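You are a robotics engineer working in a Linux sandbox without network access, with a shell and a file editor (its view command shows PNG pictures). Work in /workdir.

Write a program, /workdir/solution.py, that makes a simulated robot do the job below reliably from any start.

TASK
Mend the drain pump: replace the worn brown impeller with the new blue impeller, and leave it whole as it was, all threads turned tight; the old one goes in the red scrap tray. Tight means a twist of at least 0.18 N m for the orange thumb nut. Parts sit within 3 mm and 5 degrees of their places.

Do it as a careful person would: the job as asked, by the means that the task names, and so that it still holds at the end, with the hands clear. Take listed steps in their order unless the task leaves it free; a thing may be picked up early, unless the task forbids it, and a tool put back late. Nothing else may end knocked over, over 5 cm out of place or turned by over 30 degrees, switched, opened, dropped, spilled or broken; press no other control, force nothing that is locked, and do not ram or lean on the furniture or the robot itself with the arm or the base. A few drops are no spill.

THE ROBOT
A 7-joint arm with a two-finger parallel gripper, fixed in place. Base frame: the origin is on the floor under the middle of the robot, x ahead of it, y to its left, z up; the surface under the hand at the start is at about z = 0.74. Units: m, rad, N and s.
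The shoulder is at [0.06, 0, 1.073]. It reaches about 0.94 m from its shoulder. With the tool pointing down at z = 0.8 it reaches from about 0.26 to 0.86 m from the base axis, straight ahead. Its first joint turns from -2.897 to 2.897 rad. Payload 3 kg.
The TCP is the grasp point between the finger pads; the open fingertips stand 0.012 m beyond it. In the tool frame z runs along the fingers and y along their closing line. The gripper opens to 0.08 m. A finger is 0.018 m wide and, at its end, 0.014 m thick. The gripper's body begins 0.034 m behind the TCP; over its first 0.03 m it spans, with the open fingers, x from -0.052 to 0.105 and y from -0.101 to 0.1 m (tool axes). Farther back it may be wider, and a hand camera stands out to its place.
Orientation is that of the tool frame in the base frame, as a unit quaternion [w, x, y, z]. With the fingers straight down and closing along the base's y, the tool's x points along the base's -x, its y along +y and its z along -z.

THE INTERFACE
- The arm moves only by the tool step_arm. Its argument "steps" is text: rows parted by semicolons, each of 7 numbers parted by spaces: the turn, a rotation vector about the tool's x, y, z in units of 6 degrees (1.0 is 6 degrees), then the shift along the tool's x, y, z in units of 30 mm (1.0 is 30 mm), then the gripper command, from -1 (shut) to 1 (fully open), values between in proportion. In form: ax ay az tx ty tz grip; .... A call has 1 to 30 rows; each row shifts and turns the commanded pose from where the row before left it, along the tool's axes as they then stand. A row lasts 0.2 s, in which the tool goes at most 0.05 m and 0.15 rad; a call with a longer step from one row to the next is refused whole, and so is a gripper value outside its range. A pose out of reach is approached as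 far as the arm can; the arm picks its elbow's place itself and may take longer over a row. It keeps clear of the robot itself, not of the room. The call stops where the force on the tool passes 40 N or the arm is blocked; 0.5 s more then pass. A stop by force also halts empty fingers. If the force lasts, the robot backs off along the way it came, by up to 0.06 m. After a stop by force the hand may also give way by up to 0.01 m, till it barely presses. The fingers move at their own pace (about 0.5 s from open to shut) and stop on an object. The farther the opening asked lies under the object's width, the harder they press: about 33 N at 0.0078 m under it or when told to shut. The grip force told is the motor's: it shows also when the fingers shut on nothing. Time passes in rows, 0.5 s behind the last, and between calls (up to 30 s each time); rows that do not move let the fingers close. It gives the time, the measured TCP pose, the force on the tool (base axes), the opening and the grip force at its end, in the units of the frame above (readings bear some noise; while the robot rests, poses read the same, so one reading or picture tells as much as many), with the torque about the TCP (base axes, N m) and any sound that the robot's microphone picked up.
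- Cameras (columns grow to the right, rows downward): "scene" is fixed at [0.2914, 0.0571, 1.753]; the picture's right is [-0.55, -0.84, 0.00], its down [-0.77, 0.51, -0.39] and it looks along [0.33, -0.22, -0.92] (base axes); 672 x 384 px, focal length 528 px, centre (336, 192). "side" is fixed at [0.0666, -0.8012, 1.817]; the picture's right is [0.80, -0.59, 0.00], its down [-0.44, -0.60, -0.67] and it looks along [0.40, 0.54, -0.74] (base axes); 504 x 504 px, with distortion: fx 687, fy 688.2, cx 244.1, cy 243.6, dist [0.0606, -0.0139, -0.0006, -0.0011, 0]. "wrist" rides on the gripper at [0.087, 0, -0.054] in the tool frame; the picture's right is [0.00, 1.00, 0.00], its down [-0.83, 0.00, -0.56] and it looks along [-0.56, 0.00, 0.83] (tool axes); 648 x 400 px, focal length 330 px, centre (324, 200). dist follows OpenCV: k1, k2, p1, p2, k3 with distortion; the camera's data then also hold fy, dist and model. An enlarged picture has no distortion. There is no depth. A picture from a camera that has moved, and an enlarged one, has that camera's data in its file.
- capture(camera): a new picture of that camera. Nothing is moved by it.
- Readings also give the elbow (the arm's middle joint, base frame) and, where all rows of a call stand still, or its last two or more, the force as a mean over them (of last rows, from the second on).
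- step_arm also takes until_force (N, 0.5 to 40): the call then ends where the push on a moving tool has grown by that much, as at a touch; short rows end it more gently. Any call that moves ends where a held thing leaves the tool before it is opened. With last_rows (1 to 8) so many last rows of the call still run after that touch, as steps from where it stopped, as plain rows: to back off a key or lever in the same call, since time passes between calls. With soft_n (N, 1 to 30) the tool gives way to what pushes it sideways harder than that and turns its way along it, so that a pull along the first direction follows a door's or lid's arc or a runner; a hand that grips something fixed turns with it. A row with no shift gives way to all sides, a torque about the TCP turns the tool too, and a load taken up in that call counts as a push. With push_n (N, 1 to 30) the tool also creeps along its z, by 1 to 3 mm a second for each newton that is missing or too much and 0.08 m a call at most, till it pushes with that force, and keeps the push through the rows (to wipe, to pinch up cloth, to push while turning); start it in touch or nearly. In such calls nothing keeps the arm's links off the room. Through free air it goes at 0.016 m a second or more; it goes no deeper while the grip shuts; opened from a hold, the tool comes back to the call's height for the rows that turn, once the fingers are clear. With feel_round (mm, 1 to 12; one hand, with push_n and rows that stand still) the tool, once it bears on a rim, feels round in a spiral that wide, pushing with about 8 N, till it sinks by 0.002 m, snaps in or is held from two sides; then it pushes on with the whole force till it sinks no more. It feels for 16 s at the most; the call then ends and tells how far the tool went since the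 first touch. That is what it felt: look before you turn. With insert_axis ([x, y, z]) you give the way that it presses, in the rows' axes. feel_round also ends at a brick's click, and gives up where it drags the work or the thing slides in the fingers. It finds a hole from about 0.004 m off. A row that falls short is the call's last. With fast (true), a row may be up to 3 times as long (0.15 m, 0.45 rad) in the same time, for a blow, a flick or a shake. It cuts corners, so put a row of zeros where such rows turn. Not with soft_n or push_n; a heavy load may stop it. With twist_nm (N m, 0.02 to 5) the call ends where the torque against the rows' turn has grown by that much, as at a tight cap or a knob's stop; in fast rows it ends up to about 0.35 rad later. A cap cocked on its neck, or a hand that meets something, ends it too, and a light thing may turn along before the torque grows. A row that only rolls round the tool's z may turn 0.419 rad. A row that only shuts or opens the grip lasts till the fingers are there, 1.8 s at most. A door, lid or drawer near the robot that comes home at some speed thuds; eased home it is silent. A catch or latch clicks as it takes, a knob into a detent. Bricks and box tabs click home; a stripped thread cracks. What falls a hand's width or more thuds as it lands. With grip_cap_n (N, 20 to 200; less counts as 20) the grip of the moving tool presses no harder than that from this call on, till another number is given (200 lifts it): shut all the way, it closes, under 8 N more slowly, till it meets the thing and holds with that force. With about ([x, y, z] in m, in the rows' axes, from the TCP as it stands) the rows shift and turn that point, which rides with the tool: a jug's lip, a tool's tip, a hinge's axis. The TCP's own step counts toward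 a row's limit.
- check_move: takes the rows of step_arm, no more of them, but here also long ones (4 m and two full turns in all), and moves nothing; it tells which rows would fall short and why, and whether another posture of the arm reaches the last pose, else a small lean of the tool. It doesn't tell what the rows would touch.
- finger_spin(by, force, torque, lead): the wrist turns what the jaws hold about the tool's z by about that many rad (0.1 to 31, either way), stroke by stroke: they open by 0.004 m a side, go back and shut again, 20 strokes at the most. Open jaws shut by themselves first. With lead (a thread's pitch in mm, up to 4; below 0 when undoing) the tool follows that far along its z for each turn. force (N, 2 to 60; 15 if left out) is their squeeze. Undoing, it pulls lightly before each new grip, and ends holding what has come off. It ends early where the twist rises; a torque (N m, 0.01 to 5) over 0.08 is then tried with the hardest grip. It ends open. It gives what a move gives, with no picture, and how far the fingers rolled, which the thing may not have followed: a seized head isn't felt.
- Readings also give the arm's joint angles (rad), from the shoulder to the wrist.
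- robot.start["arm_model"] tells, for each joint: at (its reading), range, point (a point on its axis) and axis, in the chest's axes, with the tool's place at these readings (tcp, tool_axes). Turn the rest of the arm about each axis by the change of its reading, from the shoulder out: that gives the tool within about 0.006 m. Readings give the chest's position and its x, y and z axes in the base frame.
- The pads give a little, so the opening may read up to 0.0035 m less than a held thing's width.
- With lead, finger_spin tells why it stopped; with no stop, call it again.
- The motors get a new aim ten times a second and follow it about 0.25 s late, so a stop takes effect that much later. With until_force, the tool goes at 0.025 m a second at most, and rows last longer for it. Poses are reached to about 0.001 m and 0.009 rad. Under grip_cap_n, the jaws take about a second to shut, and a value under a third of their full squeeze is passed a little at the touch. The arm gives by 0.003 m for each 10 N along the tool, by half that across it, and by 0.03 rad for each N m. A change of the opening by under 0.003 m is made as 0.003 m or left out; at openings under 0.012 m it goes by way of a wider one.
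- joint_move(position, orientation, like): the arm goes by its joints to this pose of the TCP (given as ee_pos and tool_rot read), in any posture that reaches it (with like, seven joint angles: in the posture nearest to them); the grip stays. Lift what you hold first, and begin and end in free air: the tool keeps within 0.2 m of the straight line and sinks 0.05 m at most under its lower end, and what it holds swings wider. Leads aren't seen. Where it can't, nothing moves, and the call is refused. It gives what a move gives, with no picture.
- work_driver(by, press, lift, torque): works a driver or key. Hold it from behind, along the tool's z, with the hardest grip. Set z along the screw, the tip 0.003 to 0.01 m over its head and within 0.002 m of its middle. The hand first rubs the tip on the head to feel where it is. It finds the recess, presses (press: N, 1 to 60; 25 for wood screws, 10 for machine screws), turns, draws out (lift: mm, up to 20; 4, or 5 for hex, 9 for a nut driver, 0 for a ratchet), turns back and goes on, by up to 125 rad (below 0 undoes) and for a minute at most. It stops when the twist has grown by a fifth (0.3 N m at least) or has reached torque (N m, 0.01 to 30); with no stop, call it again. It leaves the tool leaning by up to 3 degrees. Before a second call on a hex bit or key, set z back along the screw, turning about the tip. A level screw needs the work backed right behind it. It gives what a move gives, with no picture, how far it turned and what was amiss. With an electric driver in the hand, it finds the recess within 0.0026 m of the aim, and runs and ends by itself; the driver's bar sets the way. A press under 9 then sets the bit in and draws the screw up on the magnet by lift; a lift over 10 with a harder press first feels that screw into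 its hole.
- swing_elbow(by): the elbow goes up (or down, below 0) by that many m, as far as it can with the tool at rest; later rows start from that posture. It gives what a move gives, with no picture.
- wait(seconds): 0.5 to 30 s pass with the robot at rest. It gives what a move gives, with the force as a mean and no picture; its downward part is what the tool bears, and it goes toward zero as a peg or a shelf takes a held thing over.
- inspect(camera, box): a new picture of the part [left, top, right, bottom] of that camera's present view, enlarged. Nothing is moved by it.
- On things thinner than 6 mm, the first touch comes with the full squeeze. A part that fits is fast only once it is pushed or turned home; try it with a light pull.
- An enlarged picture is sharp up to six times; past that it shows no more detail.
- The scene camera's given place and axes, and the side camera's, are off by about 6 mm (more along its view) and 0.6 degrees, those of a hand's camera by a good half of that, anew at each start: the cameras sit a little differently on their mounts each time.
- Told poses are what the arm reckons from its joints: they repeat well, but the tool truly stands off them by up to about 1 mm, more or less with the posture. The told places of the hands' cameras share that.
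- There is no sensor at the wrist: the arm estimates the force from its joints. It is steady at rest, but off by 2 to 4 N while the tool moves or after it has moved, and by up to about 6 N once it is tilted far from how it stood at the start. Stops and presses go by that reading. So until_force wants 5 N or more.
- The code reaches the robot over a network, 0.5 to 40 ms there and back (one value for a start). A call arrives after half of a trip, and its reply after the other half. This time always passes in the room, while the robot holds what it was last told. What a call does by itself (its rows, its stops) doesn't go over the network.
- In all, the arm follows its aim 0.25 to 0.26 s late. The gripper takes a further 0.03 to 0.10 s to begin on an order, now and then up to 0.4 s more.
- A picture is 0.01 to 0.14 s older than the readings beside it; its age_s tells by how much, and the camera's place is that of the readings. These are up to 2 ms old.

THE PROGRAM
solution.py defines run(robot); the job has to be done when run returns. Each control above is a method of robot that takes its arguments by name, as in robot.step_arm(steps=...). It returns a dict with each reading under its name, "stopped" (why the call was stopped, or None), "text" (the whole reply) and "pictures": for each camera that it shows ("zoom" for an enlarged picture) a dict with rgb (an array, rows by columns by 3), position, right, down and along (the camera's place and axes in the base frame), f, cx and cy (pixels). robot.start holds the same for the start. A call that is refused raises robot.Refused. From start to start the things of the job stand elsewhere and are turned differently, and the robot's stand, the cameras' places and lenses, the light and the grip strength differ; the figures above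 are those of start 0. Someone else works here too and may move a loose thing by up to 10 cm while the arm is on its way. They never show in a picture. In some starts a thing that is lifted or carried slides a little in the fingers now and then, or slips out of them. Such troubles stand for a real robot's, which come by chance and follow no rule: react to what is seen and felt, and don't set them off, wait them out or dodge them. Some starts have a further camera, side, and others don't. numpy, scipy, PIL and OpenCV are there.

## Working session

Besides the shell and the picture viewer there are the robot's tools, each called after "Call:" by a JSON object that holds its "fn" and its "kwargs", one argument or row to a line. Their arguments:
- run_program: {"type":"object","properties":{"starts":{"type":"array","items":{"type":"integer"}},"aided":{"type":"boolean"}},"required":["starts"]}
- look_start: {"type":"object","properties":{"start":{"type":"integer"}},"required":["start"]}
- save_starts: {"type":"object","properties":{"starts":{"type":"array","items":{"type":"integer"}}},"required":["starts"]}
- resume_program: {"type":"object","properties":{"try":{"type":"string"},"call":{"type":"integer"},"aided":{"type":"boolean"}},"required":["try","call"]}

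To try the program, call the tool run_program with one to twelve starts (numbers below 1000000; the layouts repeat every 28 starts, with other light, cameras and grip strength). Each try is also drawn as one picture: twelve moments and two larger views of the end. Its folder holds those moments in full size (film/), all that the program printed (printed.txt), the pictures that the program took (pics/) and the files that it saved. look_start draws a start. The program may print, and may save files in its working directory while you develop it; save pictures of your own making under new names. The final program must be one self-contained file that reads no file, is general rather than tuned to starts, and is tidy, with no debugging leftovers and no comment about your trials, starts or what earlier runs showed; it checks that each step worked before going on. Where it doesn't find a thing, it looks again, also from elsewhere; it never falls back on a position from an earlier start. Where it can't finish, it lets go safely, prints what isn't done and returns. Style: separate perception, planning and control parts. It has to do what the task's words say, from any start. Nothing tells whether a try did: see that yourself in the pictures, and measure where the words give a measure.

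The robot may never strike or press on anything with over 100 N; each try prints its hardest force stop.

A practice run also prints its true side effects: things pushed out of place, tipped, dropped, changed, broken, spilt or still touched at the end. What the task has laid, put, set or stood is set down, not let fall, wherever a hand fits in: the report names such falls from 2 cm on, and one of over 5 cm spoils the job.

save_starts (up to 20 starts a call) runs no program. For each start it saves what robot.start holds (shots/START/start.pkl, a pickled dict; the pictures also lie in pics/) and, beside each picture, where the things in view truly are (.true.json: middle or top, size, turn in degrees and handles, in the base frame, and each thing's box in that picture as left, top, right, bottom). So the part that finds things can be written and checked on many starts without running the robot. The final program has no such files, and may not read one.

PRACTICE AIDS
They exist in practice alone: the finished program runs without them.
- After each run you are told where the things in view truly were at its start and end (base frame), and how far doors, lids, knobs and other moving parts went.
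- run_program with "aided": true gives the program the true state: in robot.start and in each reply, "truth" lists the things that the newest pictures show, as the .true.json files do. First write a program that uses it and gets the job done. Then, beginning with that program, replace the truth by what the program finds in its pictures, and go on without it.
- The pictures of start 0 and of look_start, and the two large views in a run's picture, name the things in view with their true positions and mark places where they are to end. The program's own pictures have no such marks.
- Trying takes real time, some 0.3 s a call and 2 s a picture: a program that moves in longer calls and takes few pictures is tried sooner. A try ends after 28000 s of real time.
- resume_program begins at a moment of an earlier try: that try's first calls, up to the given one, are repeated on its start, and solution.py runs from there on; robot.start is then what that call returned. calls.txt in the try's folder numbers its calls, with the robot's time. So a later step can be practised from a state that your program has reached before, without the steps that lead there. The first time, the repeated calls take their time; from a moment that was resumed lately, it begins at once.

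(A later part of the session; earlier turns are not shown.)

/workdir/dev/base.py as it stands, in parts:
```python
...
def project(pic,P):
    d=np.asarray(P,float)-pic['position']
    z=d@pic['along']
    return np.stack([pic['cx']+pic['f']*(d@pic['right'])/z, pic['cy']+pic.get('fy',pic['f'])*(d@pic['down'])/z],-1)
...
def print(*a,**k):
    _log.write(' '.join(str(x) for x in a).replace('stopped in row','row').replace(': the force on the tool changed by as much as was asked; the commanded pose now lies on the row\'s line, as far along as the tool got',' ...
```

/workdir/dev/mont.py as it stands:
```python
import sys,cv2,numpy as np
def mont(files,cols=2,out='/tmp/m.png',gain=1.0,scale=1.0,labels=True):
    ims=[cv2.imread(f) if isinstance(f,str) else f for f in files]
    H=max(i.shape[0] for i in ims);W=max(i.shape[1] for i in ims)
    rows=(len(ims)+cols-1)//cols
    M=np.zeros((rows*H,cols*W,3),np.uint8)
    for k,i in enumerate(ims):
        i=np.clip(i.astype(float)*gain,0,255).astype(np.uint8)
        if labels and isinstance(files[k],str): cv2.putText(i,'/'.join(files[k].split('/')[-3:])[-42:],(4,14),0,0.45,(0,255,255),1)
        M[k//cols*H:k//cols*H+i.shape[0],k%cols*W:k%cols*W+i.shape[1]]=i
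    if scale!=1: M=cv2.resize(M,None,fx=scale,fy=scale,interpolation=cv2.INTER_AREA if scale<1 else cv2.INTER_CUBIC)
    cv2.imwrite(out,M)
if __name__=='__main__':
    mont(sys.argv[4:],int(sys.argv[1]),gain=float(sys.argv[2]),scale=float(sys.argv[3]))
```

Call:
{"fn": "run_program", "kwargs": {
  "starts": [1,2,3,4,5,6,7,8,9,10,11,12],
  "aided": true
}}

```text
start 1: the program ran to its end; ended at 30 s after 33 calls; force stops 0; side effects: none; picture: runs/011_start1/film.png
truly, at the start (base frame, m): pump body middle [0.35, 0.605, 0.79], turned -21.0 degrees; blue impeller middle [-0.022, 0.642, 0.761], turned 28.0 degrees; pump cover middle [0.355, 0.617, 0.846], turned -21.0 degrees; orange thumb nut middle [0.369, 0.653, 0.84], turned -21.0 degrees; orange thumb nut middle [0.298, 0.597, 0.84], turned -21.0 degrees; orange thumb nut middle [0.382, 0.564, 0.84], turned -21.0 degrees; scrap top [0.592, 0.667, 0.744], turned 10.0 degrees
truly, at the end (base frame, m): pump body middle [0.35, 0.605, 0.79], turned -21.0 degrees; blue impeller middle [0.35, 0.446, 0.757], turned -13.0 degrees; pump cover middle [0.355, 0.617, 0.846], turned -21.0 degrees; orange thumb nut middle [0.369, 0.653, 0.84], turned -21.0 degrees; orange thumb nut middle [0.298, 0.597, 0.84], turned -21.0 degrees; orange thumb nut middle [0.382, 0.564, 0.84], turned -21.0 degrees; scrap top [0.592, 0.667, 0.744], turned 10.0 degrees; red scrap tray middle [0.592, 0.667, 0.754], turned 10.0 degrees; spares tray middle [-0.018, 0.671, 0.748], turned 18.0 degrees

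start 2: the program ran to its end; ended at 30 s after 33 calls; force stops 0; side effects: none; picture: runs/011_start2/film.png
truly, at the start (base frame, m): pump body middle [0.618, 0.017, 0.79], turned -109.0 degrees; blue impeller middle [0.633, 0.237, 0.761], turned 91.0 degrees; seal ring middle [0.618, 0.017, 0.819], turned -109.0 degrees; pump cover middle [0.63, 0.012, 0.846], turned -109.0 degrees; orange thumb nut middle [0.667, 0.0, 0.84], turned -109.0 degrees; orange thumb nut middle [0.607, 0.068, 0.84], turned -109.0 degrees; orange thumb nut middle [0.578, -0.018, 0.84], turned -109.0 degrees; scrap top [0.639, -0.366, 0.744], turned -111.0 degrees
truly, at the end (base frame, m): pump body middle [0.618, 0.017, 0.79], turned -109.0 degrees; blue impeller middle [0.457, 0.017, 0.757], turned 71.0 degrees; seal ring middle [0.618, 0.017, 0.819], turned -109.0 degrees; pump cover middle [0.63, 0.012, 0.846], turned -109.0 degrees; orange thumb nut middle [0.667, 0.0, 0.84], turned -109.0 degrees; orange thumb nut middle [0.607, 0.068, 0.84], turned -109.0 degrees; orange thumb nut middle [0.578, -0.018, 0.84], turned -109.0 degrees; scrap top [0.639, -0.366, 0.744], turned -111.0 degrees; spares tray middle [0.605, 0.212, 0.748], turned -95.0 degrees; pump leaflet middle [0.868, -0.038, 0.873], turned -88.0 degrees; red scrap tray middle [0.639, -0.366, 0.754], turned -111.0 degrees

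start 3: the program ran to its end; ended at 30 s after 33 calls; force stops 0; side effects: none; picture: runs/011_start3/film.png
truly, at the start (base frame, m): pump body middle [0.179, 0.614, 0.79], turned 54.0 degrees; blue impeller middle [-0.173, 0.724, 0.761], turned -165.0 degrees; seal ring middle [0.179, 0.614, 0.819], turned 54.0 degrees; pump cover middle [0.168, 0.622, 0.846], turned 54.0 degrees; orange thumb nut middle [0.137, 0.645, 0.84], turned 54.0 degrees; orange thumb nut middle [0.173, 0.562, 0.84], turned 54.0 degrees; orange thumb nut middle [0.226, 0.635, 0.84], turned 54.0 degrees; scrap top [0.412, 0.723, 0.744], turned 6.0 degrees
truly, at the end (base frame, m): pump body middle [0.179, 0.614, 0.79], turned 54.0 degrees; blue impeller middle [0.179, 0.454, 0.757], turned 163.0 degrees; seal ring middle [0.179, 0.614, 0.819], turned 54.0 degrees; pump cover middle [0.168, 0.622, 0.846], turned 54.0 degrees; orange thumb nut middle [0.137, 0.645, 0.84], turned 54.0 degrees; orange thumb nut middle [0.173, 0.562, 0.84], turned 54.0 degrees; orange thumb nut middle [0.226, 0.635, 0.84], turned 54.0 degrees; scrap top [0.412, 0.723, 0.744], turned 6.0 degrees; red scrap tray middle [0.412, 0.723, 0.754], turned 6.0 degrees

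start 4: the program ran to its end; ended at 30 s after 33 calls; force stops 0; side effects: none; picture: runs/011_start4/film.png
truly, at the start (base frame, m): pump body middle [0.508, -0.176, 0.79], turned -42.0 degrees; blue impeller middle [0.6, 0.152, 0.761], turned 93.0 degrees; seal ring middle [0.508, -0.176, 0.819], turned -42.0 degrees; pump cover middle [0.517, -0.166, 0.846], turned -42.0 degrees; orange thumb nut middle [0.542, -0.137, 0.84], turned -42.0 degrees; orange thumb nut middle [0.457, -0.165, 0.84], turned -42.0 degrees; orange thumb nut middle [0.524, -0.225, 0.84], turned -42.0 degrees; worn brown impeller middle [0.508, -0.176, 0.815], turned -42.0 degrees; scrap top [0.601, -0.478, 0.744], turned -118.0 degrees; spares tray middle [0.612, 0.117, 0.748], turned -118.0 degrees
truly, at the end (base frame, m): pump body middle [0.508, -0.176, 0.79], turned -42.0 degrees; blue impeller middle [0.349, -0.176, 0.757], turned 45.0 degrees; seal ring middle [0.508, -0.176, 0.819], turned -42.0 degrees; pump cover middle [0.517, -0.166, 0.846], turned -42.0 degrees; orange thumb nut middle [0.542, -0.137, 0.84], turned -42.0 degrees; orange thumb nut middle [0.457, -0.165, 0.84], turned -42.0 degrees; orange thumb nut middle [0.524, -0.225, 0.84], turned -42.0 degrees; worn brown impeller middle [0.508, -0.176, 0.815], turned -42.0 degrees; scrap top [0.601, -0.478, 0.744], turned -118.0 degrees; red scrap tray middle [0.601, -0.478, 0.754], turned -118.0 degrees; spares tray middle [0.612, 0.117, 0.748], turned -118.0 degrees

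start 5: the program ran to its end; ended at 32 s after 33 calls; force stops 0; side effects: none; picture: runs/011_start5/film.png
truly, at the start (base frame, m): pump body middle [0.652, -0.342, 0.79], turned -59.0 degrees; blue impeller middle [0.665, -0.021, 0.761], turned -52.0 degrees; seal ring middle [0.652, -0.342, 0.819], turned -59.0 degrees; pump cover middle [0.663, -0.335, 0.846], turned -59.0 degrees; orange thumb nut middle [0.697, -0.315, 0.84], turned -59.0 degrees; orange thumb nut middle [0.607, -0.317, 0.84], turned -59.0 degrees; orange thumb nut middle [0.653, -0.394, 0.84], turned -59.0 degrees; scrap top [0.605, -0.601, 0.744], turned -105.0 degrees; spares tray middle [0.652, 0.011, 0.748], turned -89.0 degrees
truly, at the end (base frame, m): pump body middle [0.652, -0.342, 0.79], turned -59.0 degrees; blue impeller middle [0.492, -0.343, 0.757], turned -86.0 degrees; seal ring middle [0.652, -0.342, 0.819], turned -59.0 degrees; pump cover middle [0.663, -0.335, 0.846], turned -59.0 degrees; orange thumb nut middle [0.697, -0.315, 0.84], turned -59.0 degrees; orange thumb nut middle [0.607, -0.317, 0.84], turned -59.0 degrees; orange thumb nut middle [0.653, -0.394, 0.84], turned -59.0 degrees; scrap top [0.605, -0.601, 0.744], turned -105.0 degrees; red scrap tray middle [0.605, -0.601, 0.754], turned -105.0 degrees; pump leaflet middle [0.881, -0.259, 0.873], turned -93.0 degrees; spares tray middle [0.652, 0.011, 0.748], turned -89.0 degrees

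start 6: the program ran to its end; ended at 30 s after 33 calls; force stops 0; side effects: none; picture: runs/011_start6/film.png
truly, at the start (base frame, m): pump body middle [0.509, -0.223, 0.79], turned -87.0 degrees; blue impeller middle [0.588, 0.021, 0.761], turned 156.0 degrees; seal ring middle [0.509, -0.223, 0.819], turned -87.0 degrees; pump cover middle [0.522, -0.222, 0.846], turned -87.0 degrees; orange thumb nut middle [0.561, -0.22, 0.84], turned -87.0 degrees; orange thumb nut middle [0.481, -0.179, 0.84], turned -87.0 degrees; orange thumb nut middle [0.485, -0.269, 0.84], turned -87.0 degrees; worn brown impeller middle [0.509, -0.223, 0.815], turned -87.0 degrees; scrap top [0.667, -0.463, 0.744], turned -92.0 degrees; spares tray middle [0.596, 0.061, 0.748], turned -91.0 degrees
truly, at the end (base frame, m): pump body middle [0.509, -0.223, 0.79], turned -87.0 degrees; blue impeller middle [0.351, -0.222, 0.757], turned 116.0 degrees; seal ring middle [0.509, -0.223, 0.819], turned -87.0 degrees; pump cover middle [0.522, -0.222, 0.846], turned -87.0 degrees; orange thumb nut middle [0.561, -0.22, 0.84], turned -87.0 degrees; orange thumb nut middle [0.481, -0.179, 0.84], turned -87.0 degrees; orange thumb nut middle [0.485, -0.269, 0.84], turned -87.0 degrees; worn brown impeller middle [0.509, -0.223, 0.815], turned -87.0 degrees; scrap top [0.667, -0.463, 0.744], turned -92.0 degrees; spares tray middle [0.596, 0.061, 0.748], turned -91.0 degrees; red scrap tray middle [0.667, -0.463, 0.754], turned -92.0 degrees

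start 7: the program ran to its end; ended at 29 s after 33 calls; force stops 0; side effects: none; picture: runs/011_start7/film.png
truly, at the start (base frame, m): pump body middle [0.192, 0.599, 0.79], turned -17.0 degrees; blue impeller middle [-0.186, 0.616, 0.761], turned 148.0 degrees; seal ring middle [0.192, 0.599, 0.819], turned -17.0 degrees; pump cover middle [0.196, 0.612, 0.846], turned -17.0 degrees; orange thumb nut middle [0.207, 0.649, 0.84], turned -17.0 degrees; orange thumb nut middle [0.141, 0.588, 0.84], turned -17.0 degrees; orange thumb nut middle [0.227, 0.561, 0.84], turned -17.0 degrees; worn brown impeller middle [0.192, 0.599, 0.815], turned -17.0 degrees; scrap top [0.394, 0.607, 0.744], turned 25.0 degrees; spares tray middle [-0.164, 0.647, 0.748], turned 8.0 degrees
truly, at the end (base frame, m): pump body middle [0.192, 0.599, 0.79], turned -17.0 degrees; blue impeller middle [0.192, 0.441, 0.757], turned 110.0 degrees; seal ring middle [0.192, 0.599, 0.819], turned -17.0 degrees; pump cover middle [0.196, 0.612, 0.846], turned -17.0 degrees; orange thumb nut middle [0.207, 0.649, 0.84], turned -17.0 degrees; orange thumb nut middle [0.141, 0.588, 0.84], turned -17.0 degrees; orange thumb nut middle [0.227, 0.561, 0.84], turned -17.0 degrees; worn brown impeller middle [0.192, 0.599, 0.815], turned -17.0 degrees; scrap top [0.394, 0.607, 0.744], turned 25.0 degrees; red scrap tray middle [0.394, 0.607, 0.754], turned 25.0 degrees; spares tray middle [-0.164, 0.647, 0.748], turned 8.0 degrees

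start 8: the program ran to its end; ended at 30 s after 33 calls; force stops 0; side effects: none; picture: runs/011_start8/film.png
truly, at the start (base frame, m): pump body middle [0.229, 0.704, 0.79], turned 40.0 degrees; blue impeller middle [-0.097, 0.763, 0.761], turned 116.0 degrees; seal ring middle [0.229, 0.704, 0.819], turned 40.0 degrees; pump cover middle [0.22, 0.714, 0.846], turned 40.0 degrees; orange thumb nut middle [0.195, 0.743, 0.84], turned 40.0 degrees; orange thumb nut middle [0.211, 0.655, 0.84], turned 40.0 degrees; orange thumb nut middle [0.28, 0.713, 0.84], turned 40.0 degrees; scrap top [0.473, 0.757, 0.744], turned -1.0 degrees
truly, at the end (base frame, m): pump body middle [0.229, 0.704, 0.79], turned 40.0 degrees; blue impeller middle [0.229, 0.543, 0.757], turned 87.0 degrees; seal ring middle [0.229, 0.704, 0.819], turned 40.0 degrees; pump cover middle [0.22, 0.714, 0.846], turned 40.0 degrees; orange thumb nut middle [0.195, 0.743, 0.84], turned 40.0 degrees; orange thumb nut middle [0.211, 0.655, 0.84], turned 40.0 degrees; orange thumb nut middle [0.28, 0.713, 0.84], turned 40.0 degrees; scrap top [0.473, 0.757, 0.744], turned -1.0 degrees; red scrap tray middle [0.473, 0.757, 0.754], turned -1.0 degrees; spares tray middle [-0.114, 0.739, 0.748], turned -2.0 degrees; pump leaflet middle [0.171, 0.984, 0.873], turned 10.0 degrees

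start 9: the program ran to its end; ended at 29 s after 33 calls; force stops 0; side effects: none; picture: runs/011_start9/film.png
truly, at the start (base frame, m): pump body middle [0.185, 0.601, 0.79], turned 26.0 degrees; blue impeller middle [-0.093, 0.688, 0.761], turned 77.0 degrees; seal ring middle [0.185, 0.601, 0.819], turned 26.0 degrees; pump cover middle [0.179, 0.613, 0.846], turned 26.0 degrees; orange thumb nut middle [0.162, 0.648, 0.84], turned 26.0 degrees; orange thumb nut middle [0.156, 0.558, 0.84], turned 26.0 degrees; orange thumb nut middle [0.237, 0.598, 0.84], turned 26.0 degrees; scrap top [0.539, 0.733, 0.744], turned -36.0 degrees; spares tray middle [-0.061, 0.661, 0.748], turned -4.0 degrees
truly, at the end (base frame, m): pump body middle [0.185, 0.601, 0.79], turned 26.0 degrees; blue impeller middle [0.185, 0.441, 0.757], turned 49.0 degrees; seal ring middle [0.185, 0.601, 0.819], turned 26.0 degrees; pump cover middle [0.179, 0.613, 0.846], turned 26.0 degrees; orange thumb nut middle [0.162, 0.648, 0.84], turned 26.0 degrees; orange thumb nut middle [0.156, 0.558, 0.84], turned 26.0 degrees; orange thumb nut middle [0.237, 0.598, 0.84], turned 26.0 degrees; scrap top [0.539, 0.733, 0.744], turned -36.0 degrees; spares tray middle [-0.061, 0.661, 0.748], turned -4.0 degrees

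start 10: the program ran to its end; ended at 30 s after 33 calls; force stops 0; side effects: none; picture: runs/011_start10/film.png
truly, at the start (base frame, m): pump body middle [0.128, 0.568, 0.79], turned -55.0 degrees; blue impeller middle [-0.164, 0.653, 0.761], turned -6.0 degrees; seal ring middle [0.128, 0.568, 0.819], turned -55.0 degrees; pump cover middle [0.138, 0.576, 0.846], turned -55.0 degrees; orange thumb nut middle [0.17, 0.598, 0.84], turned -55.0 degrees; orange thumb nut middle [0.08, 0.59, 0.84], turned -55.0 degrees; orange thumb nut middle [0.132, 0.516, 0.84], turned -55.0 degrees; scrap top [0.438, 0.685, 0.744], turned -21.0 degrees; spares tray middle [-0.164, 0.653, 0.748], turned -6.0 degrees
truly, at the end (base frame, m): pump body middle [0.128, 0.568, 0.79], turned -55.0 degrees; blue impeller middle [0.129, 0.408, 0.757], turned -33.0 degrees; seal ring middle [0.128, 0.568, 0.819], turned -55.0 degrees; pump cover middle [0.138, 0.576, 0.846], turned -55.0 degrees; orange thumb nut middle [0.17, 0.598, 0.84], turned -55.0 degrees; orange thumb nut middle [0.08, 0.59, 0.84], turned -55.0 degrees; orange thumb nut middle [0.132, 0.516, 0.84], turned -55.0 degrees; scrap top [0.438, 0.685, 0.744], turned -21.0 degrees; spares tray middle [-0.164, 0.653, 0.748], turned -6.0 degrees; red scrap tray middle [0.438, 0.685, 0.754], turned -21.0 degrees

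start 11: the program ran to its end; ended at 29 s after 33 calls; force stops 0; side effects: none; picture: runs/011_start11/film.png
truly, at the start (base frame, m): pump body middle [0.516, -0.132, 0.79], turned -131.0 degrees; blue impeller middle [0.583, 0.074, 0.761], turned 92.0 degrees; seal ring middle [0.516, -0.132, 0.819], turned -131.0 degrees; pump cover middle [0.526, -0.14, 0.846], turned -131.0 degrees; orange thumb nut middle [0.555, -0.166, 0.84], turned -131.0 degrees; orange thumb nut middle [0.526, -0.081, 0.84], turned -131.0 degrees; orange thumb nut middle [0.467, -0.148, 0.84], turned -131.0 degrees; worn brown impeller middle [0.516, -0.132, 0.815], turned -131.0 degrees; scrap top [0.572, -0.408, 0.744], turned -87.0 degrees; spares tray middle [0.59, 0.113, 0.748], turned -95.0 degrees
truly, at the end (base frame, m): pump body middle [0.516, -0.132, 0.79], turned -131.0 degrees; blue impeller middle [0.355, -0.131, 0.757], turned 54.0 degrees; seal ring middle [0.516, -0.132, 0.819], turned -131.0 degrees; pump cover middle [0.526, -0.14, 0.846], turned -131.0 degrees; orange thumb nut middle [0.555, -0.166, 0.84], turned -131.0 degrees; orange thumb nut middle [0.526, -0.081, 0.84], turned -131.0 degrees; orange thumb nut middle [0.467, -0.148, 0.84], turned -131.0 degrees; worn brown impeller middle [0.516, -0.132, 0.815], turned -131.0 degrees; scrap top [0.572, -0.408, 0.744], turned -87.0 degrees; spares tray middle [0.59, 0.113, 0.748], turned -95.0 degrees; red scrap tray middle [0.572, -0.408, 0.754], turned -87.0 degrees

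start 12: the program ran to its end; ended at 31 s after 33 calls; force stops 0; side effects: none; picture: runs/011_start12/film.png
truly, at the start (base frame, m): pump body middle [0.169, 0.525, 0.79], turned -25.0 degrees; blue impeller middle [-0.122, 0.676, 0.761], turned -64.0 degrees; pump cover middle [0.175, 0.537, 0.846], turned -25.0 degrees; orange thumb nut middle [0.191, 0.572, 0.84], turned -25.0 degrees; orange thumb nut middle [0.118, 0.52, 0.84], turned -25.0 degrees; orange thumb nut middle [0.199, 0.482, 0.84], turned -25.0 degrees; worn brown impeller middle [0.169, 0.525, 0.815], turned -25.0 degrees; scrap top [0.454, 0.632, 0.744], turned -11.0 degrees
truly, at the end (base frame, m): pump body middle [0.169, 0.525, 0.79], turned -25.0 degrees; blue impeller middle [0.168, 0.365, 0.757], turned -95.0 degrees; pump cover middle [0.175, 0.537, 0.846], turned -25.0 degrees; orange thumb nut middle [0.191, 0.572, 0.84], turned -25.0 degrees; orange thumb nut middle [0.118, 0.52, 0.84], turned -25.0 degrees; orange thumb nut middle [0.199, 0.482, 0.84], turned -25.0 degrees; worn brown impeller middle [0.169, 0.525, 0.815], turned -25.0 degrees; scrap top [0.454, 0.632, 0.744], turned -11.0 degrees; red scrap tray middle [0.454, 0.632, 0.754], turned -11.0 degrees
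```

```bash
cd /workdir
for i in 1 2 3 4 5 6 7 8 9 10 11 12; do echo -n "$i: "; grep -o 'gap 0.01[0-9]* [0-9.]*' runs/011_start$i/log.txt | head -1 | tr '\n' ' '; grep -c 'left the' runs/011_start$i/log.txt | tr '\n' ' '; python3 - <<E
import pickle,numpy as np
o=[]
for n in ['bluegrip','held0','held1','held2']:
    w=pickle.load(open('runs/011_start$i/%s.pkl'%n,'rb')); t=[x for x in w['truth'] if 'blue imp' in x['name']][0]
    o.append((np.round((np.array(t['centre'])-w['ee'])*1000,1).tolist(),t['tilt']))
print(o)
E
done; cd runs; python3 ../dev/mont.py 4 1.0 0.68 011_start{1,2,4,5,7,9,11,12}/cal1z.png 011_start{1,5,9,11}/held1z.png 011_start{1,5,9,11}/over.png
```

```text
1: gap 0.0127 33.7 0 [([-0.2, 0.2, -18.4], 0), ([-0.2, 0.5, -17.9], 0), ([-0.5, 0.4, -17.6], 0), ([-0.2, 0.2, -18.1], 0)]
2: gap 0.0126 39.0 0 [([-1.3, 0.4, -19.0], 0), ([-1.0, 0.5, -18.6], 0), ([-1.3, 0.3, -19.3], 0), ([-0.5, 0.1, -18.5], 0)]
3: gap 0.0131 39.4 0 [([-0.2, 0.2, -17.8], 1), ([0.4, -0.5, -18.3], 1), ([0.4, -0.4, -17.9], 1), ([-0.7, -0.4, -18.0], 1)]
4: gap 0.013 31.3 0 [([0.5, 0.3, -18.0], 1), ([0.8, 0.8, -18.8], 1), ([0.4, -0.1, -18.1], 1), ([1.0, -0.3, -17.8], 1)]
5: gap 0.0126 40.1 0 [([0.6, -0.2, -19.1], 0), ([0.8, -0.5, -18.9], 0), ([0.3, 0.1, -19.4], 0), ([0.4, 0.2, -19.2], 0)]
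6: gap 0.0129 36.6 0 [([0.8, 2.2, -18.0], 0), ([0.4, 1.9, -18.3], 0), ([1.0, 1.9, -17.4], 0), ([0.8, -0.1, -17.2], 0)]
7: gap 0.0125 43.1 0 [([-0.4, 0.3, -19.1], 0), ([-0.5, 0.5, -19.1], 0), ([0.0, 0.2, -18.7], 0), ([0.0, 0.8, -19.1], 0)]
8: gap 0.0127 41.4 0 [([-0.2, 0.7, -19.0], 0), ([0.6, 0.0, -18.6], 0), ([0.0, 0.3, -19.0], 0), ([-0.1, 0.4, -18.7], 0)]
9: gap 0.0126 41.3 0 [([-0.8, -1.2, -18.7], 1), ([-0.6, -1.1, -19.2], 1), ([-0.8, -0.4, -19.6], 1), ([-0.4, -0.9, -18.6], 0)]
10: gap 0.0125 37.8 0 [([0.6, 0.1, -19.1], 0), ([-0.3, 0.6, -18.6], 0), ([0.1, -0.1, -18.6], 0), ([0.4, 0.2, -19.0], 0)]
11: gap 0.0126 38.0 0 [([0.1, 1.0, -19.1], 0), ([-0.5, 0.9, -18.3], 0), ([0.1, 0.3, -18.7], 0), ([0.3, 0.4, -19.7], 0)]
12: gap 0.0127 37.3 0 [([-1.6, 0.3, -17.5], 1), ([-1.1, -0.5, -17.6], 1), ([-1.3, -0.1, -18.4], 1), ([-0.2, 0.6, -18.2], 1)]
```

View /tmp/m.png

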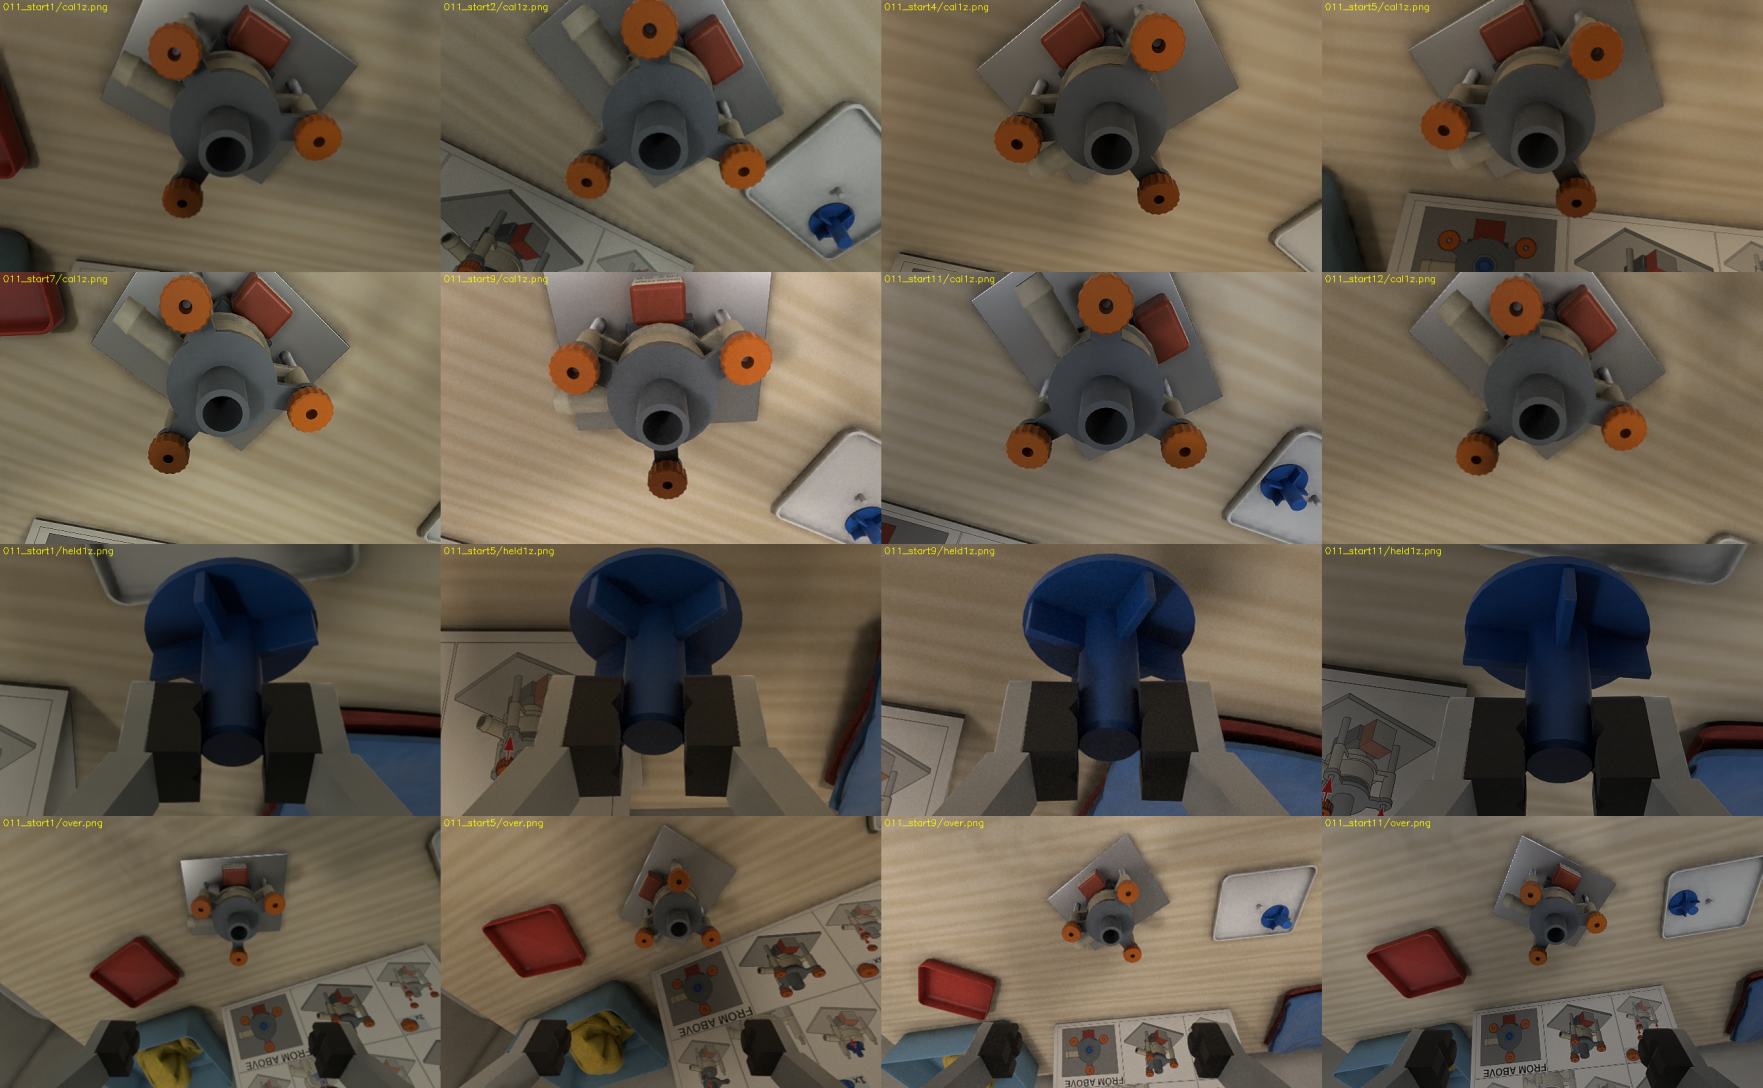

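```bash
mkdir -p /workdir/src; cd /workdir; cat > src/a_geometry.py <<'E'
"""Replace the impeller of a drain pump.

The pump is taken apart (three thumb nuts, cover, seal ring, worn impeller) and
put together again round the new impeller. Every part is found by fitting a
model of its edges to pictures of the hand camera, both where it lies and in the
fingers, and every step is checked before the next one begins.

Sections: geometry and part models, perception, planning, control, the job.
Units are m, rad, N and s; poses are 4 x 4 matrices in the base frame.
"""
from dataclasses import dataclass, field

import cv2
import numpy as np
from scipy import ndimage
from scipy.spatial.transform import Rotation

MM = 0.001
UP = np.array([0.0, 0.0, 1.0])


# =============================================================================
# Geometry and part models
# =============================================================================

def turn(rotvec):
    return Rotation.from_rotvec(rotvec).as_matrix()


def rotvec_of(matrix):
    return Rotation.from_matrix(matrix).as_rotvec()


def pose(position, rotation=None):
    result = np.eye(4)
    result[:3, 3] = position
    if rotation is not None:
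        result[:3, :3] = rotation
    return result


def upright(position, yaw=0.0):
    return pose(position, turn(yaw * UP))


def inverse(frame):
    return pose(-frame[:3, :3].T @ frame[:3, 3], frame[:3, :3].T)


def apply(frame, points):
    return np.asarray(points) @ frame[:3, :3].T + frame[:3, 3]


def nudged(frame, change):
    """The frame shifted by change[:3] and turned in place by change[3:]."""
    return pose(frame[:3, 3] + change[:3], turn(change[3:]) @ frame[:3, :3])


def yaw_of(frame):
    return float(np.arctan2(frame[1, 0], frame[0, 0]))


def tilt_of(frame):
    return float(np.arccos(np.clip(frame[2, 2], -1, 1)))


def ray(angle):
    return np.array([np.cos(angle), np.sin(angle), 0.0])


def unit(vector):
    return vector / (np.linalg.norm(vector, axis=-1, keepdims=True) + 1e-12)


def wrap(angle, period=2 * np.pi):
    return (angle + period / 2) % period - period / 2


def flat_distance(a, b):
    return float(np.hypot(a[0] - b[0], a[1] - b[1]))


def _slab(start, step, low, high):
    step = np.where(np.abs(step) < 1e-12, 1e-12, step)
    a, b = (low - start) / step, (high - start) / step
    return np.minimum(a, b), np.maximum(a, b)


def _line(a, b, spacing):
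    count = max(2, int(np.linalg.norm(b - a) / spacing))
    share = (np.arange(count)[:, None] + 0.5) / count
    return a + share * (b - a), np.tile(unit(b - a), (count, 1))


SKIN = 0.25 * MM    # solids are shrunk by this much so as not to hide their own edges


class Tube:
    """An upright cylinder, with or without a bore. Sizes are given in mm."""

    def __init__(self, radius, low, high, bore=0.0, at=(0, 0), show="top bottom sides bore"):
        self.radius, self.low, self.high, self.bore = np.array([radius, low, high, bore]) * MM
        self.at = np.array(at[:2]) * MM
        self.show = show.split()

    def _circle(self, radius, height, spacing):
        angle = np.linspace(0, 2 * np.pi, max(20, int(2 * np.pi * radius / spacing)), endpoint=False)
        cos, sin = np.cos(angle), np.sin(angle)
        points = np.stack([self.at[0] + radius * cos, self.at[1] + radius * sin, height + 0 * cos], 1)
        return points, np.stack([-sin, cos, 0 * cos], 1)

    def edges(self, eye, spacing):
        for name, height in (("top", self.high), ("bottom", self.low)):
            if name in self.show:
                yield self._circle(self.radius, height, spacing)
        if self.bore and "bore" in self.show:
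            yield self._circle(self.bore, self.high if eye[2] > self.low else self.low, spacing)
        away = eye[:2] - self.at
        if "sides" in self.show and np.hypot(*away) > 1.5 * self.radius:
            for sign in (-1, 1):
                angle = np.arctan2(away[1], away[0]) + sign * np.arccos(self.radius / np.hypot(*away))
                foot = np.r_[self.at, 0] + self.radius * ray(angle)
                yield _line(foot + self.low * UP, foot + self.high * UP, spacing)

    def _chord(self, points, step, radius):
        offset = points[:, :2] - self.at
        a = np.sum(step[:, :2] ** 2, 1) + 1e-15
        b = np.sum(offset * step[:, :2], 1)
        root = np.sqrt(np.maximum(b * b - a * (np.sum(offset ** 2, 1) - radius ** 2), 0))
        return (-b - root) / a, (-b + root) / a

    def hides(self, points, eye):
        step = eye - points
        enter, leave = _slab(points[:, 2], step[:, 2], self.low - SKIN / 5, self.high + SKIN / 5)
        near, far = self._chord(points, step, self.radius - SKIN)
        enter, leave = np.maximum(np.maximum(enter, near), 0), np.minimum(np.minimum(leave, far), 1)
        hidden = leave > enter
        if self.bore:
            near, far = self._chord(points, step, self.bore + SKIN)
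            hidden &= (near > enter) | (far < leave)
        return hidden


class Box:
    """A box between two corners (mm), turned about the z axis of its part."""

    def __init__(self, low, high, yaw=0.0, show="top"):
        self.low, self.high = np.array(low) * MM, np.array(high) * MM
        self.axes = turn(yaw * UP)
        self.show = show.split()

    def edges(self, eye, spacing):
        (x0, y0, z0), (x1, y1, z1) = self.low, self.high
        corners = [(x0, y0), (x1, y0), (x1, y1), (x0, y1)]
        for name, height in (("top", z1), ("bottom", z0)):
            if name in self.show:
                for a, b in zip(corners, corners[1:] + corners[:1]):
                    points, along = _line(np.r_[a, height], np.r_[b, height], 1.5 * spacing)
                    yield points @ self.axes.T, along @ self.axes.T

    def hides(self, points, eye):
        points, eye = points @ self.axes, eye @ self.axes
        skin = np.array([SKIN, SKIN, -SKIN / 5])
        enter, leave = _slab(points, eye - points, self.low + skin, self.high - skin)
        return np.minimum(leave.min(1), 1) > np.maximum(enter.max(1), 0)


def hidden_by(solids, frame, points, eye):
    back = inverse(frame)
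    points, eye = apply(back, points), apply(back, eye)
    hidden = np.zeros(len(points), bool)
    for solid in solids:
        hidden |= solid.hides(points, eye)
    return hidden
E
cat > dev/vis0.py <<'E'
exec(open('/workdir/src/a_geometry.py').read())
import pickle
class View:
    def __init__(self, picture, correction=np.eye(4)):
        self.rgb = picture["rgb"]
        axes = np.stack([picture["right"], picture["down"], picture["along"]], 1)
        self.told = pose(picture["position"], Rotation.from_matrix(axes).as_matrix())
        self.frame = self.told @ correction
        self.f = picture['f']; self.centre=np.array([picture['cx'],picture['cy']])-0.5
        self.tone = cv2.GaussianBlur(np.log(self.rgb.astype(np.float32)+15),(0,0),0.8)
        self.pic=picture
    def project(self,P,frame=None):
        l=apply(inverse(self.frame if frame is None else frame),P)
        return l[...,:2]/l[...,2:]*self.f+self.centre
    def back(self,uv,z):
        d=np.c_[(np.atleast_2d(uv)-self.centre)/self.f,np.ones(len(np.atleast_2d(uv)))]@self.frame[:3,:3].T
        e=self.frame[:3,3]; return e+d*((z-e[2])/d[:,2])[:,None]
def edges(view,solids,frame,spacing=0.0015,extra=()):
    eye=view.frame[:3,3]; le=apply(inverse(frame),eye)
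    E=[(p,t,np.full(len(p),i)) for i,s in enumerate(solids) for p,t in s.edges(le,spacing)]
    P,T,I=[np.concatenate(x) for x in zip(*E)]
    W=apply(frame,P); ok=~hidden_by(solids,frame,W,eye)
    for s,f in extra: ok&=~hidden_by(s,f,W,eye)
    uv=view.project(W); H,Wd=view.rgb.shape[:2]
    ok&=(uv[:,0]>3)&(uv[:,0]<Wd-4)&(uv[:,1]>3)&(uv[:,1]<H-4)
    return P[ok],T[ok],I[ok]
def match(view,frame,P,T,reach):
    W=apply(frame,P); uv=view.project(W); t=unit(view.project(apply(frame,P+T*1e-4))-uv); n=t[:,::-1]*[1,-1]
    scale=view.f/np.linalg.norm(W-view.frame[:3,3],axis=1).mean()
    r=max(2.0,reach*scale); s=np.arange(-np.ceil(r)-1,np.ceil(r)+1.1,0.5)
    prof=0
    for o in(-1.5,0,1.5):
        q=(uv[:,None]+n[:,None]*s[None,:,None]+o*t[:,None]).astype(np.float32)
        prof=prof+cv2.remap(view.tone,q[...,0],q[...,1],cv2.INTER_CUBIC,borderMode=cv2.BORDER_REPLICATE)/3
    g=np.linalg.norm(prof[:,2:]-prof[:,:-2],axis=2); s=s[1:-1]
    peak=(g[:,1:-1]>=g[:,2:])&(g[:,1:-1]>g[:,:-2])
    k=np.argmax(peak*np.sqrt(g[:,1:-1])*np.exp(-0.5*(s[1:-1]/r*1.3)**2),1)+1
    i=np.arange(len(k)); a,b,c=g[i,k-1],g[i,k],g[i,k+1]
    off=s[k]+0.25*np.clip((a-c)/(a-2*b+c-1e-9),-2,2)
    w=np.clip((b-0.012)/0.06,0,1)*peak.any(1)
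    return uv+n*off[:,None],n,w,scale
def draw(view,solids,frame,k=2,gain=1.4,extra=()):
    im=cv2.resize(np.clip(view.rgb[:,:,::-1]*gain,0,255).astype(np.uint8),None,fx=k,fy=k,interpolation=cv2.INTER_CUBIC)
    P,T,I=edges(view,solids,frame,extra=extra)
    for u in (view.project(apply(frame,P))+0.5)*k-0.5: cv2.circle(im,(int(u[0]*16),int(u[1]*16)),16,(0,255,0),-1,cv2.LINE_AA,4)
    return im
def load(f,c=np.eye(4)): return View(pickle.load(open('/workdir/runs/'+f+'.pkl','rb')),c)
def tru(v,name): return [t for t in v.pic['truth'] if name in t['name']]
STUDS=[52*ray(np.pi/2+k*2*np.pi/3) for k in range(3)]
def calib(views,solids,frame,reaches=(5,4,3,2,1.2,0.8,0.6,0.5)):
    x=np.zeros(10)
    def un(x): return nudged(np.eye(4),x[:6]),nudged(frame,np.r_[x[6:9],0,0,x[9]])
    prior=np.array([.004]*3+[.008]*3+[1,1,.0005,1])
    for reach in reaches:
        C,F=un(x); M=[]
        for v in views:
            v.frame=v.told@C; P,T,I=edges(v,solids,F); M.append((v,P)+match(v,F,P,T,reach*MM))
        def res(x):
            C,F=un(x); return np.concatenate([np.sum((v.project(apply(F,P),v.told@C)-q)*n,1)/sc for v,P,q,n,w,sc in M])
        w0=np.concatenate([m[4] for m in M])
        for it in range(3):
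            r=res(x); J=np.stack([(res(x+1e-6*e)-r)/1e-6 for e in np.eye(10)],1)
            w=w0/(1+(r/(0.35*reach*MM))**2)/(0.001)**2
            x=x-np.linalg.solve(J.T@(J*w[:,None])+np.diag(prior**-2.),J.T@(w*r)+x/prior**2)
    C,F=un(x)
    for v in views: v.frame=v.told@C
    return C,F,x,np.median(np.abs(r[w0>0.3]))
E
cat > dev/t1.py <<'E'
exec(open('/workdir/dev/vis0.py').read())
from mont import mont
S=[Tube(12.5,97,108,3.2,at=s) for s in STUDS]+[Tube(14,92,125,10,show='top bore')]
for d in ['006_start0','006_start14']+['011_start%d'%i for i in range(1,13)]:
    V=[load(d+'/cal%dz'%k) for k in range(3)]
    b=tru(V[0],'pump body')[0]; F=upright(np.r_[b['centre'][:2],0.74],np.radians(b['yaw']))
    C,F,x,r=calib(V,S,F); print(d,np.round(x[:3]*1000,1),np.round(np.degrees(x[3:6]),2),np.round(x[6:9]*1000,1),round(np.degrees(x[9]),2),round(r*1000,3))
    if d=='006_start0':
        pickle.dump((C,F),open('/tmp/cal0.pkl','wb')); ims=[draw(v,S,F,1.4) for v in V]+[draw(load('006_start0/nutpark0z',C),[Tube(12.5,5,16,3.2)],upright([0.41,-0.1648,0.74]),1.4)]
mont(ims,2)
E
cd dev; python3 t1.py
```

```text
006_start0 [-0.4 -3.6 -1.9] [-0.08  0.05  0.05] [ 1.9 -0.4  0. ] 0.43 0.213
006_start14 [ 0.2 -0.7 -4.6] [0.52 0.28 0.16] [ 1.9 -0.3 -0.1] -0.5 0.253
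011_start1 [-2.  -1.7 -1. ] [-0.13 -0.07 -0.01] [-0.3  0.3  0. ] -0.89 0.247
011_start2 [ 1.4 -1.5  7.4] [-0.22 -0.36 -0.27] [ 0.5 -0.4  0.1] 0.35 0.226
011_start3 [ 1.3 -1.4 -0. ] [-0.2   0.19  0.09] [-0.9  0.8  0. ] 0.09 0.228
011_start4 [-3.3 -0.7  1.7] [0.09 0.05 0.1 ] [-1.3  1.3  0. ] 0.26 0.222
011_start5 [ 2.1 -1.3 -0.3] [-0.61  0.16  0.05] [0.3 0.3 0. ] 0.4 0.235
011_start6 [0.5 2.1 5.3] [0.29 0.08 0.05] [-0.2 -1.6  0.1] -0.62 0.225
011_start7 [-2.   3.3 -2.9] [-0.33  0.15  0.15] [ 0.7 -0.4 -0.1] -0.7 0.254
011_start8 [-1.7 -0.7  3.1] [-0.26 -0.16 -0.06] [ 1.  -0.4  0. ] 0.36 0.215
011_start9 [-2. -3. -2.] [-0.21  0.07  0.1 ] [1.3 0.3 0. ] 0.24 0.232
011_start10 [-1.8 -0.3 -4.8] [-0.08 -0.19 -0.09] [-0.6  0.4 -0.1] 0.32 0.223
011_start11 [-2.5 -1.7  6.9] [0.03 0.14 0.15] [0.5 0.3 0.1] -0.17 0.242
011_start12 [ 0.1  0.2 -0.2] [-0.14 -0.04 -0.02] [ 1.8  0.4 -0. ] -0.08 0.233
```

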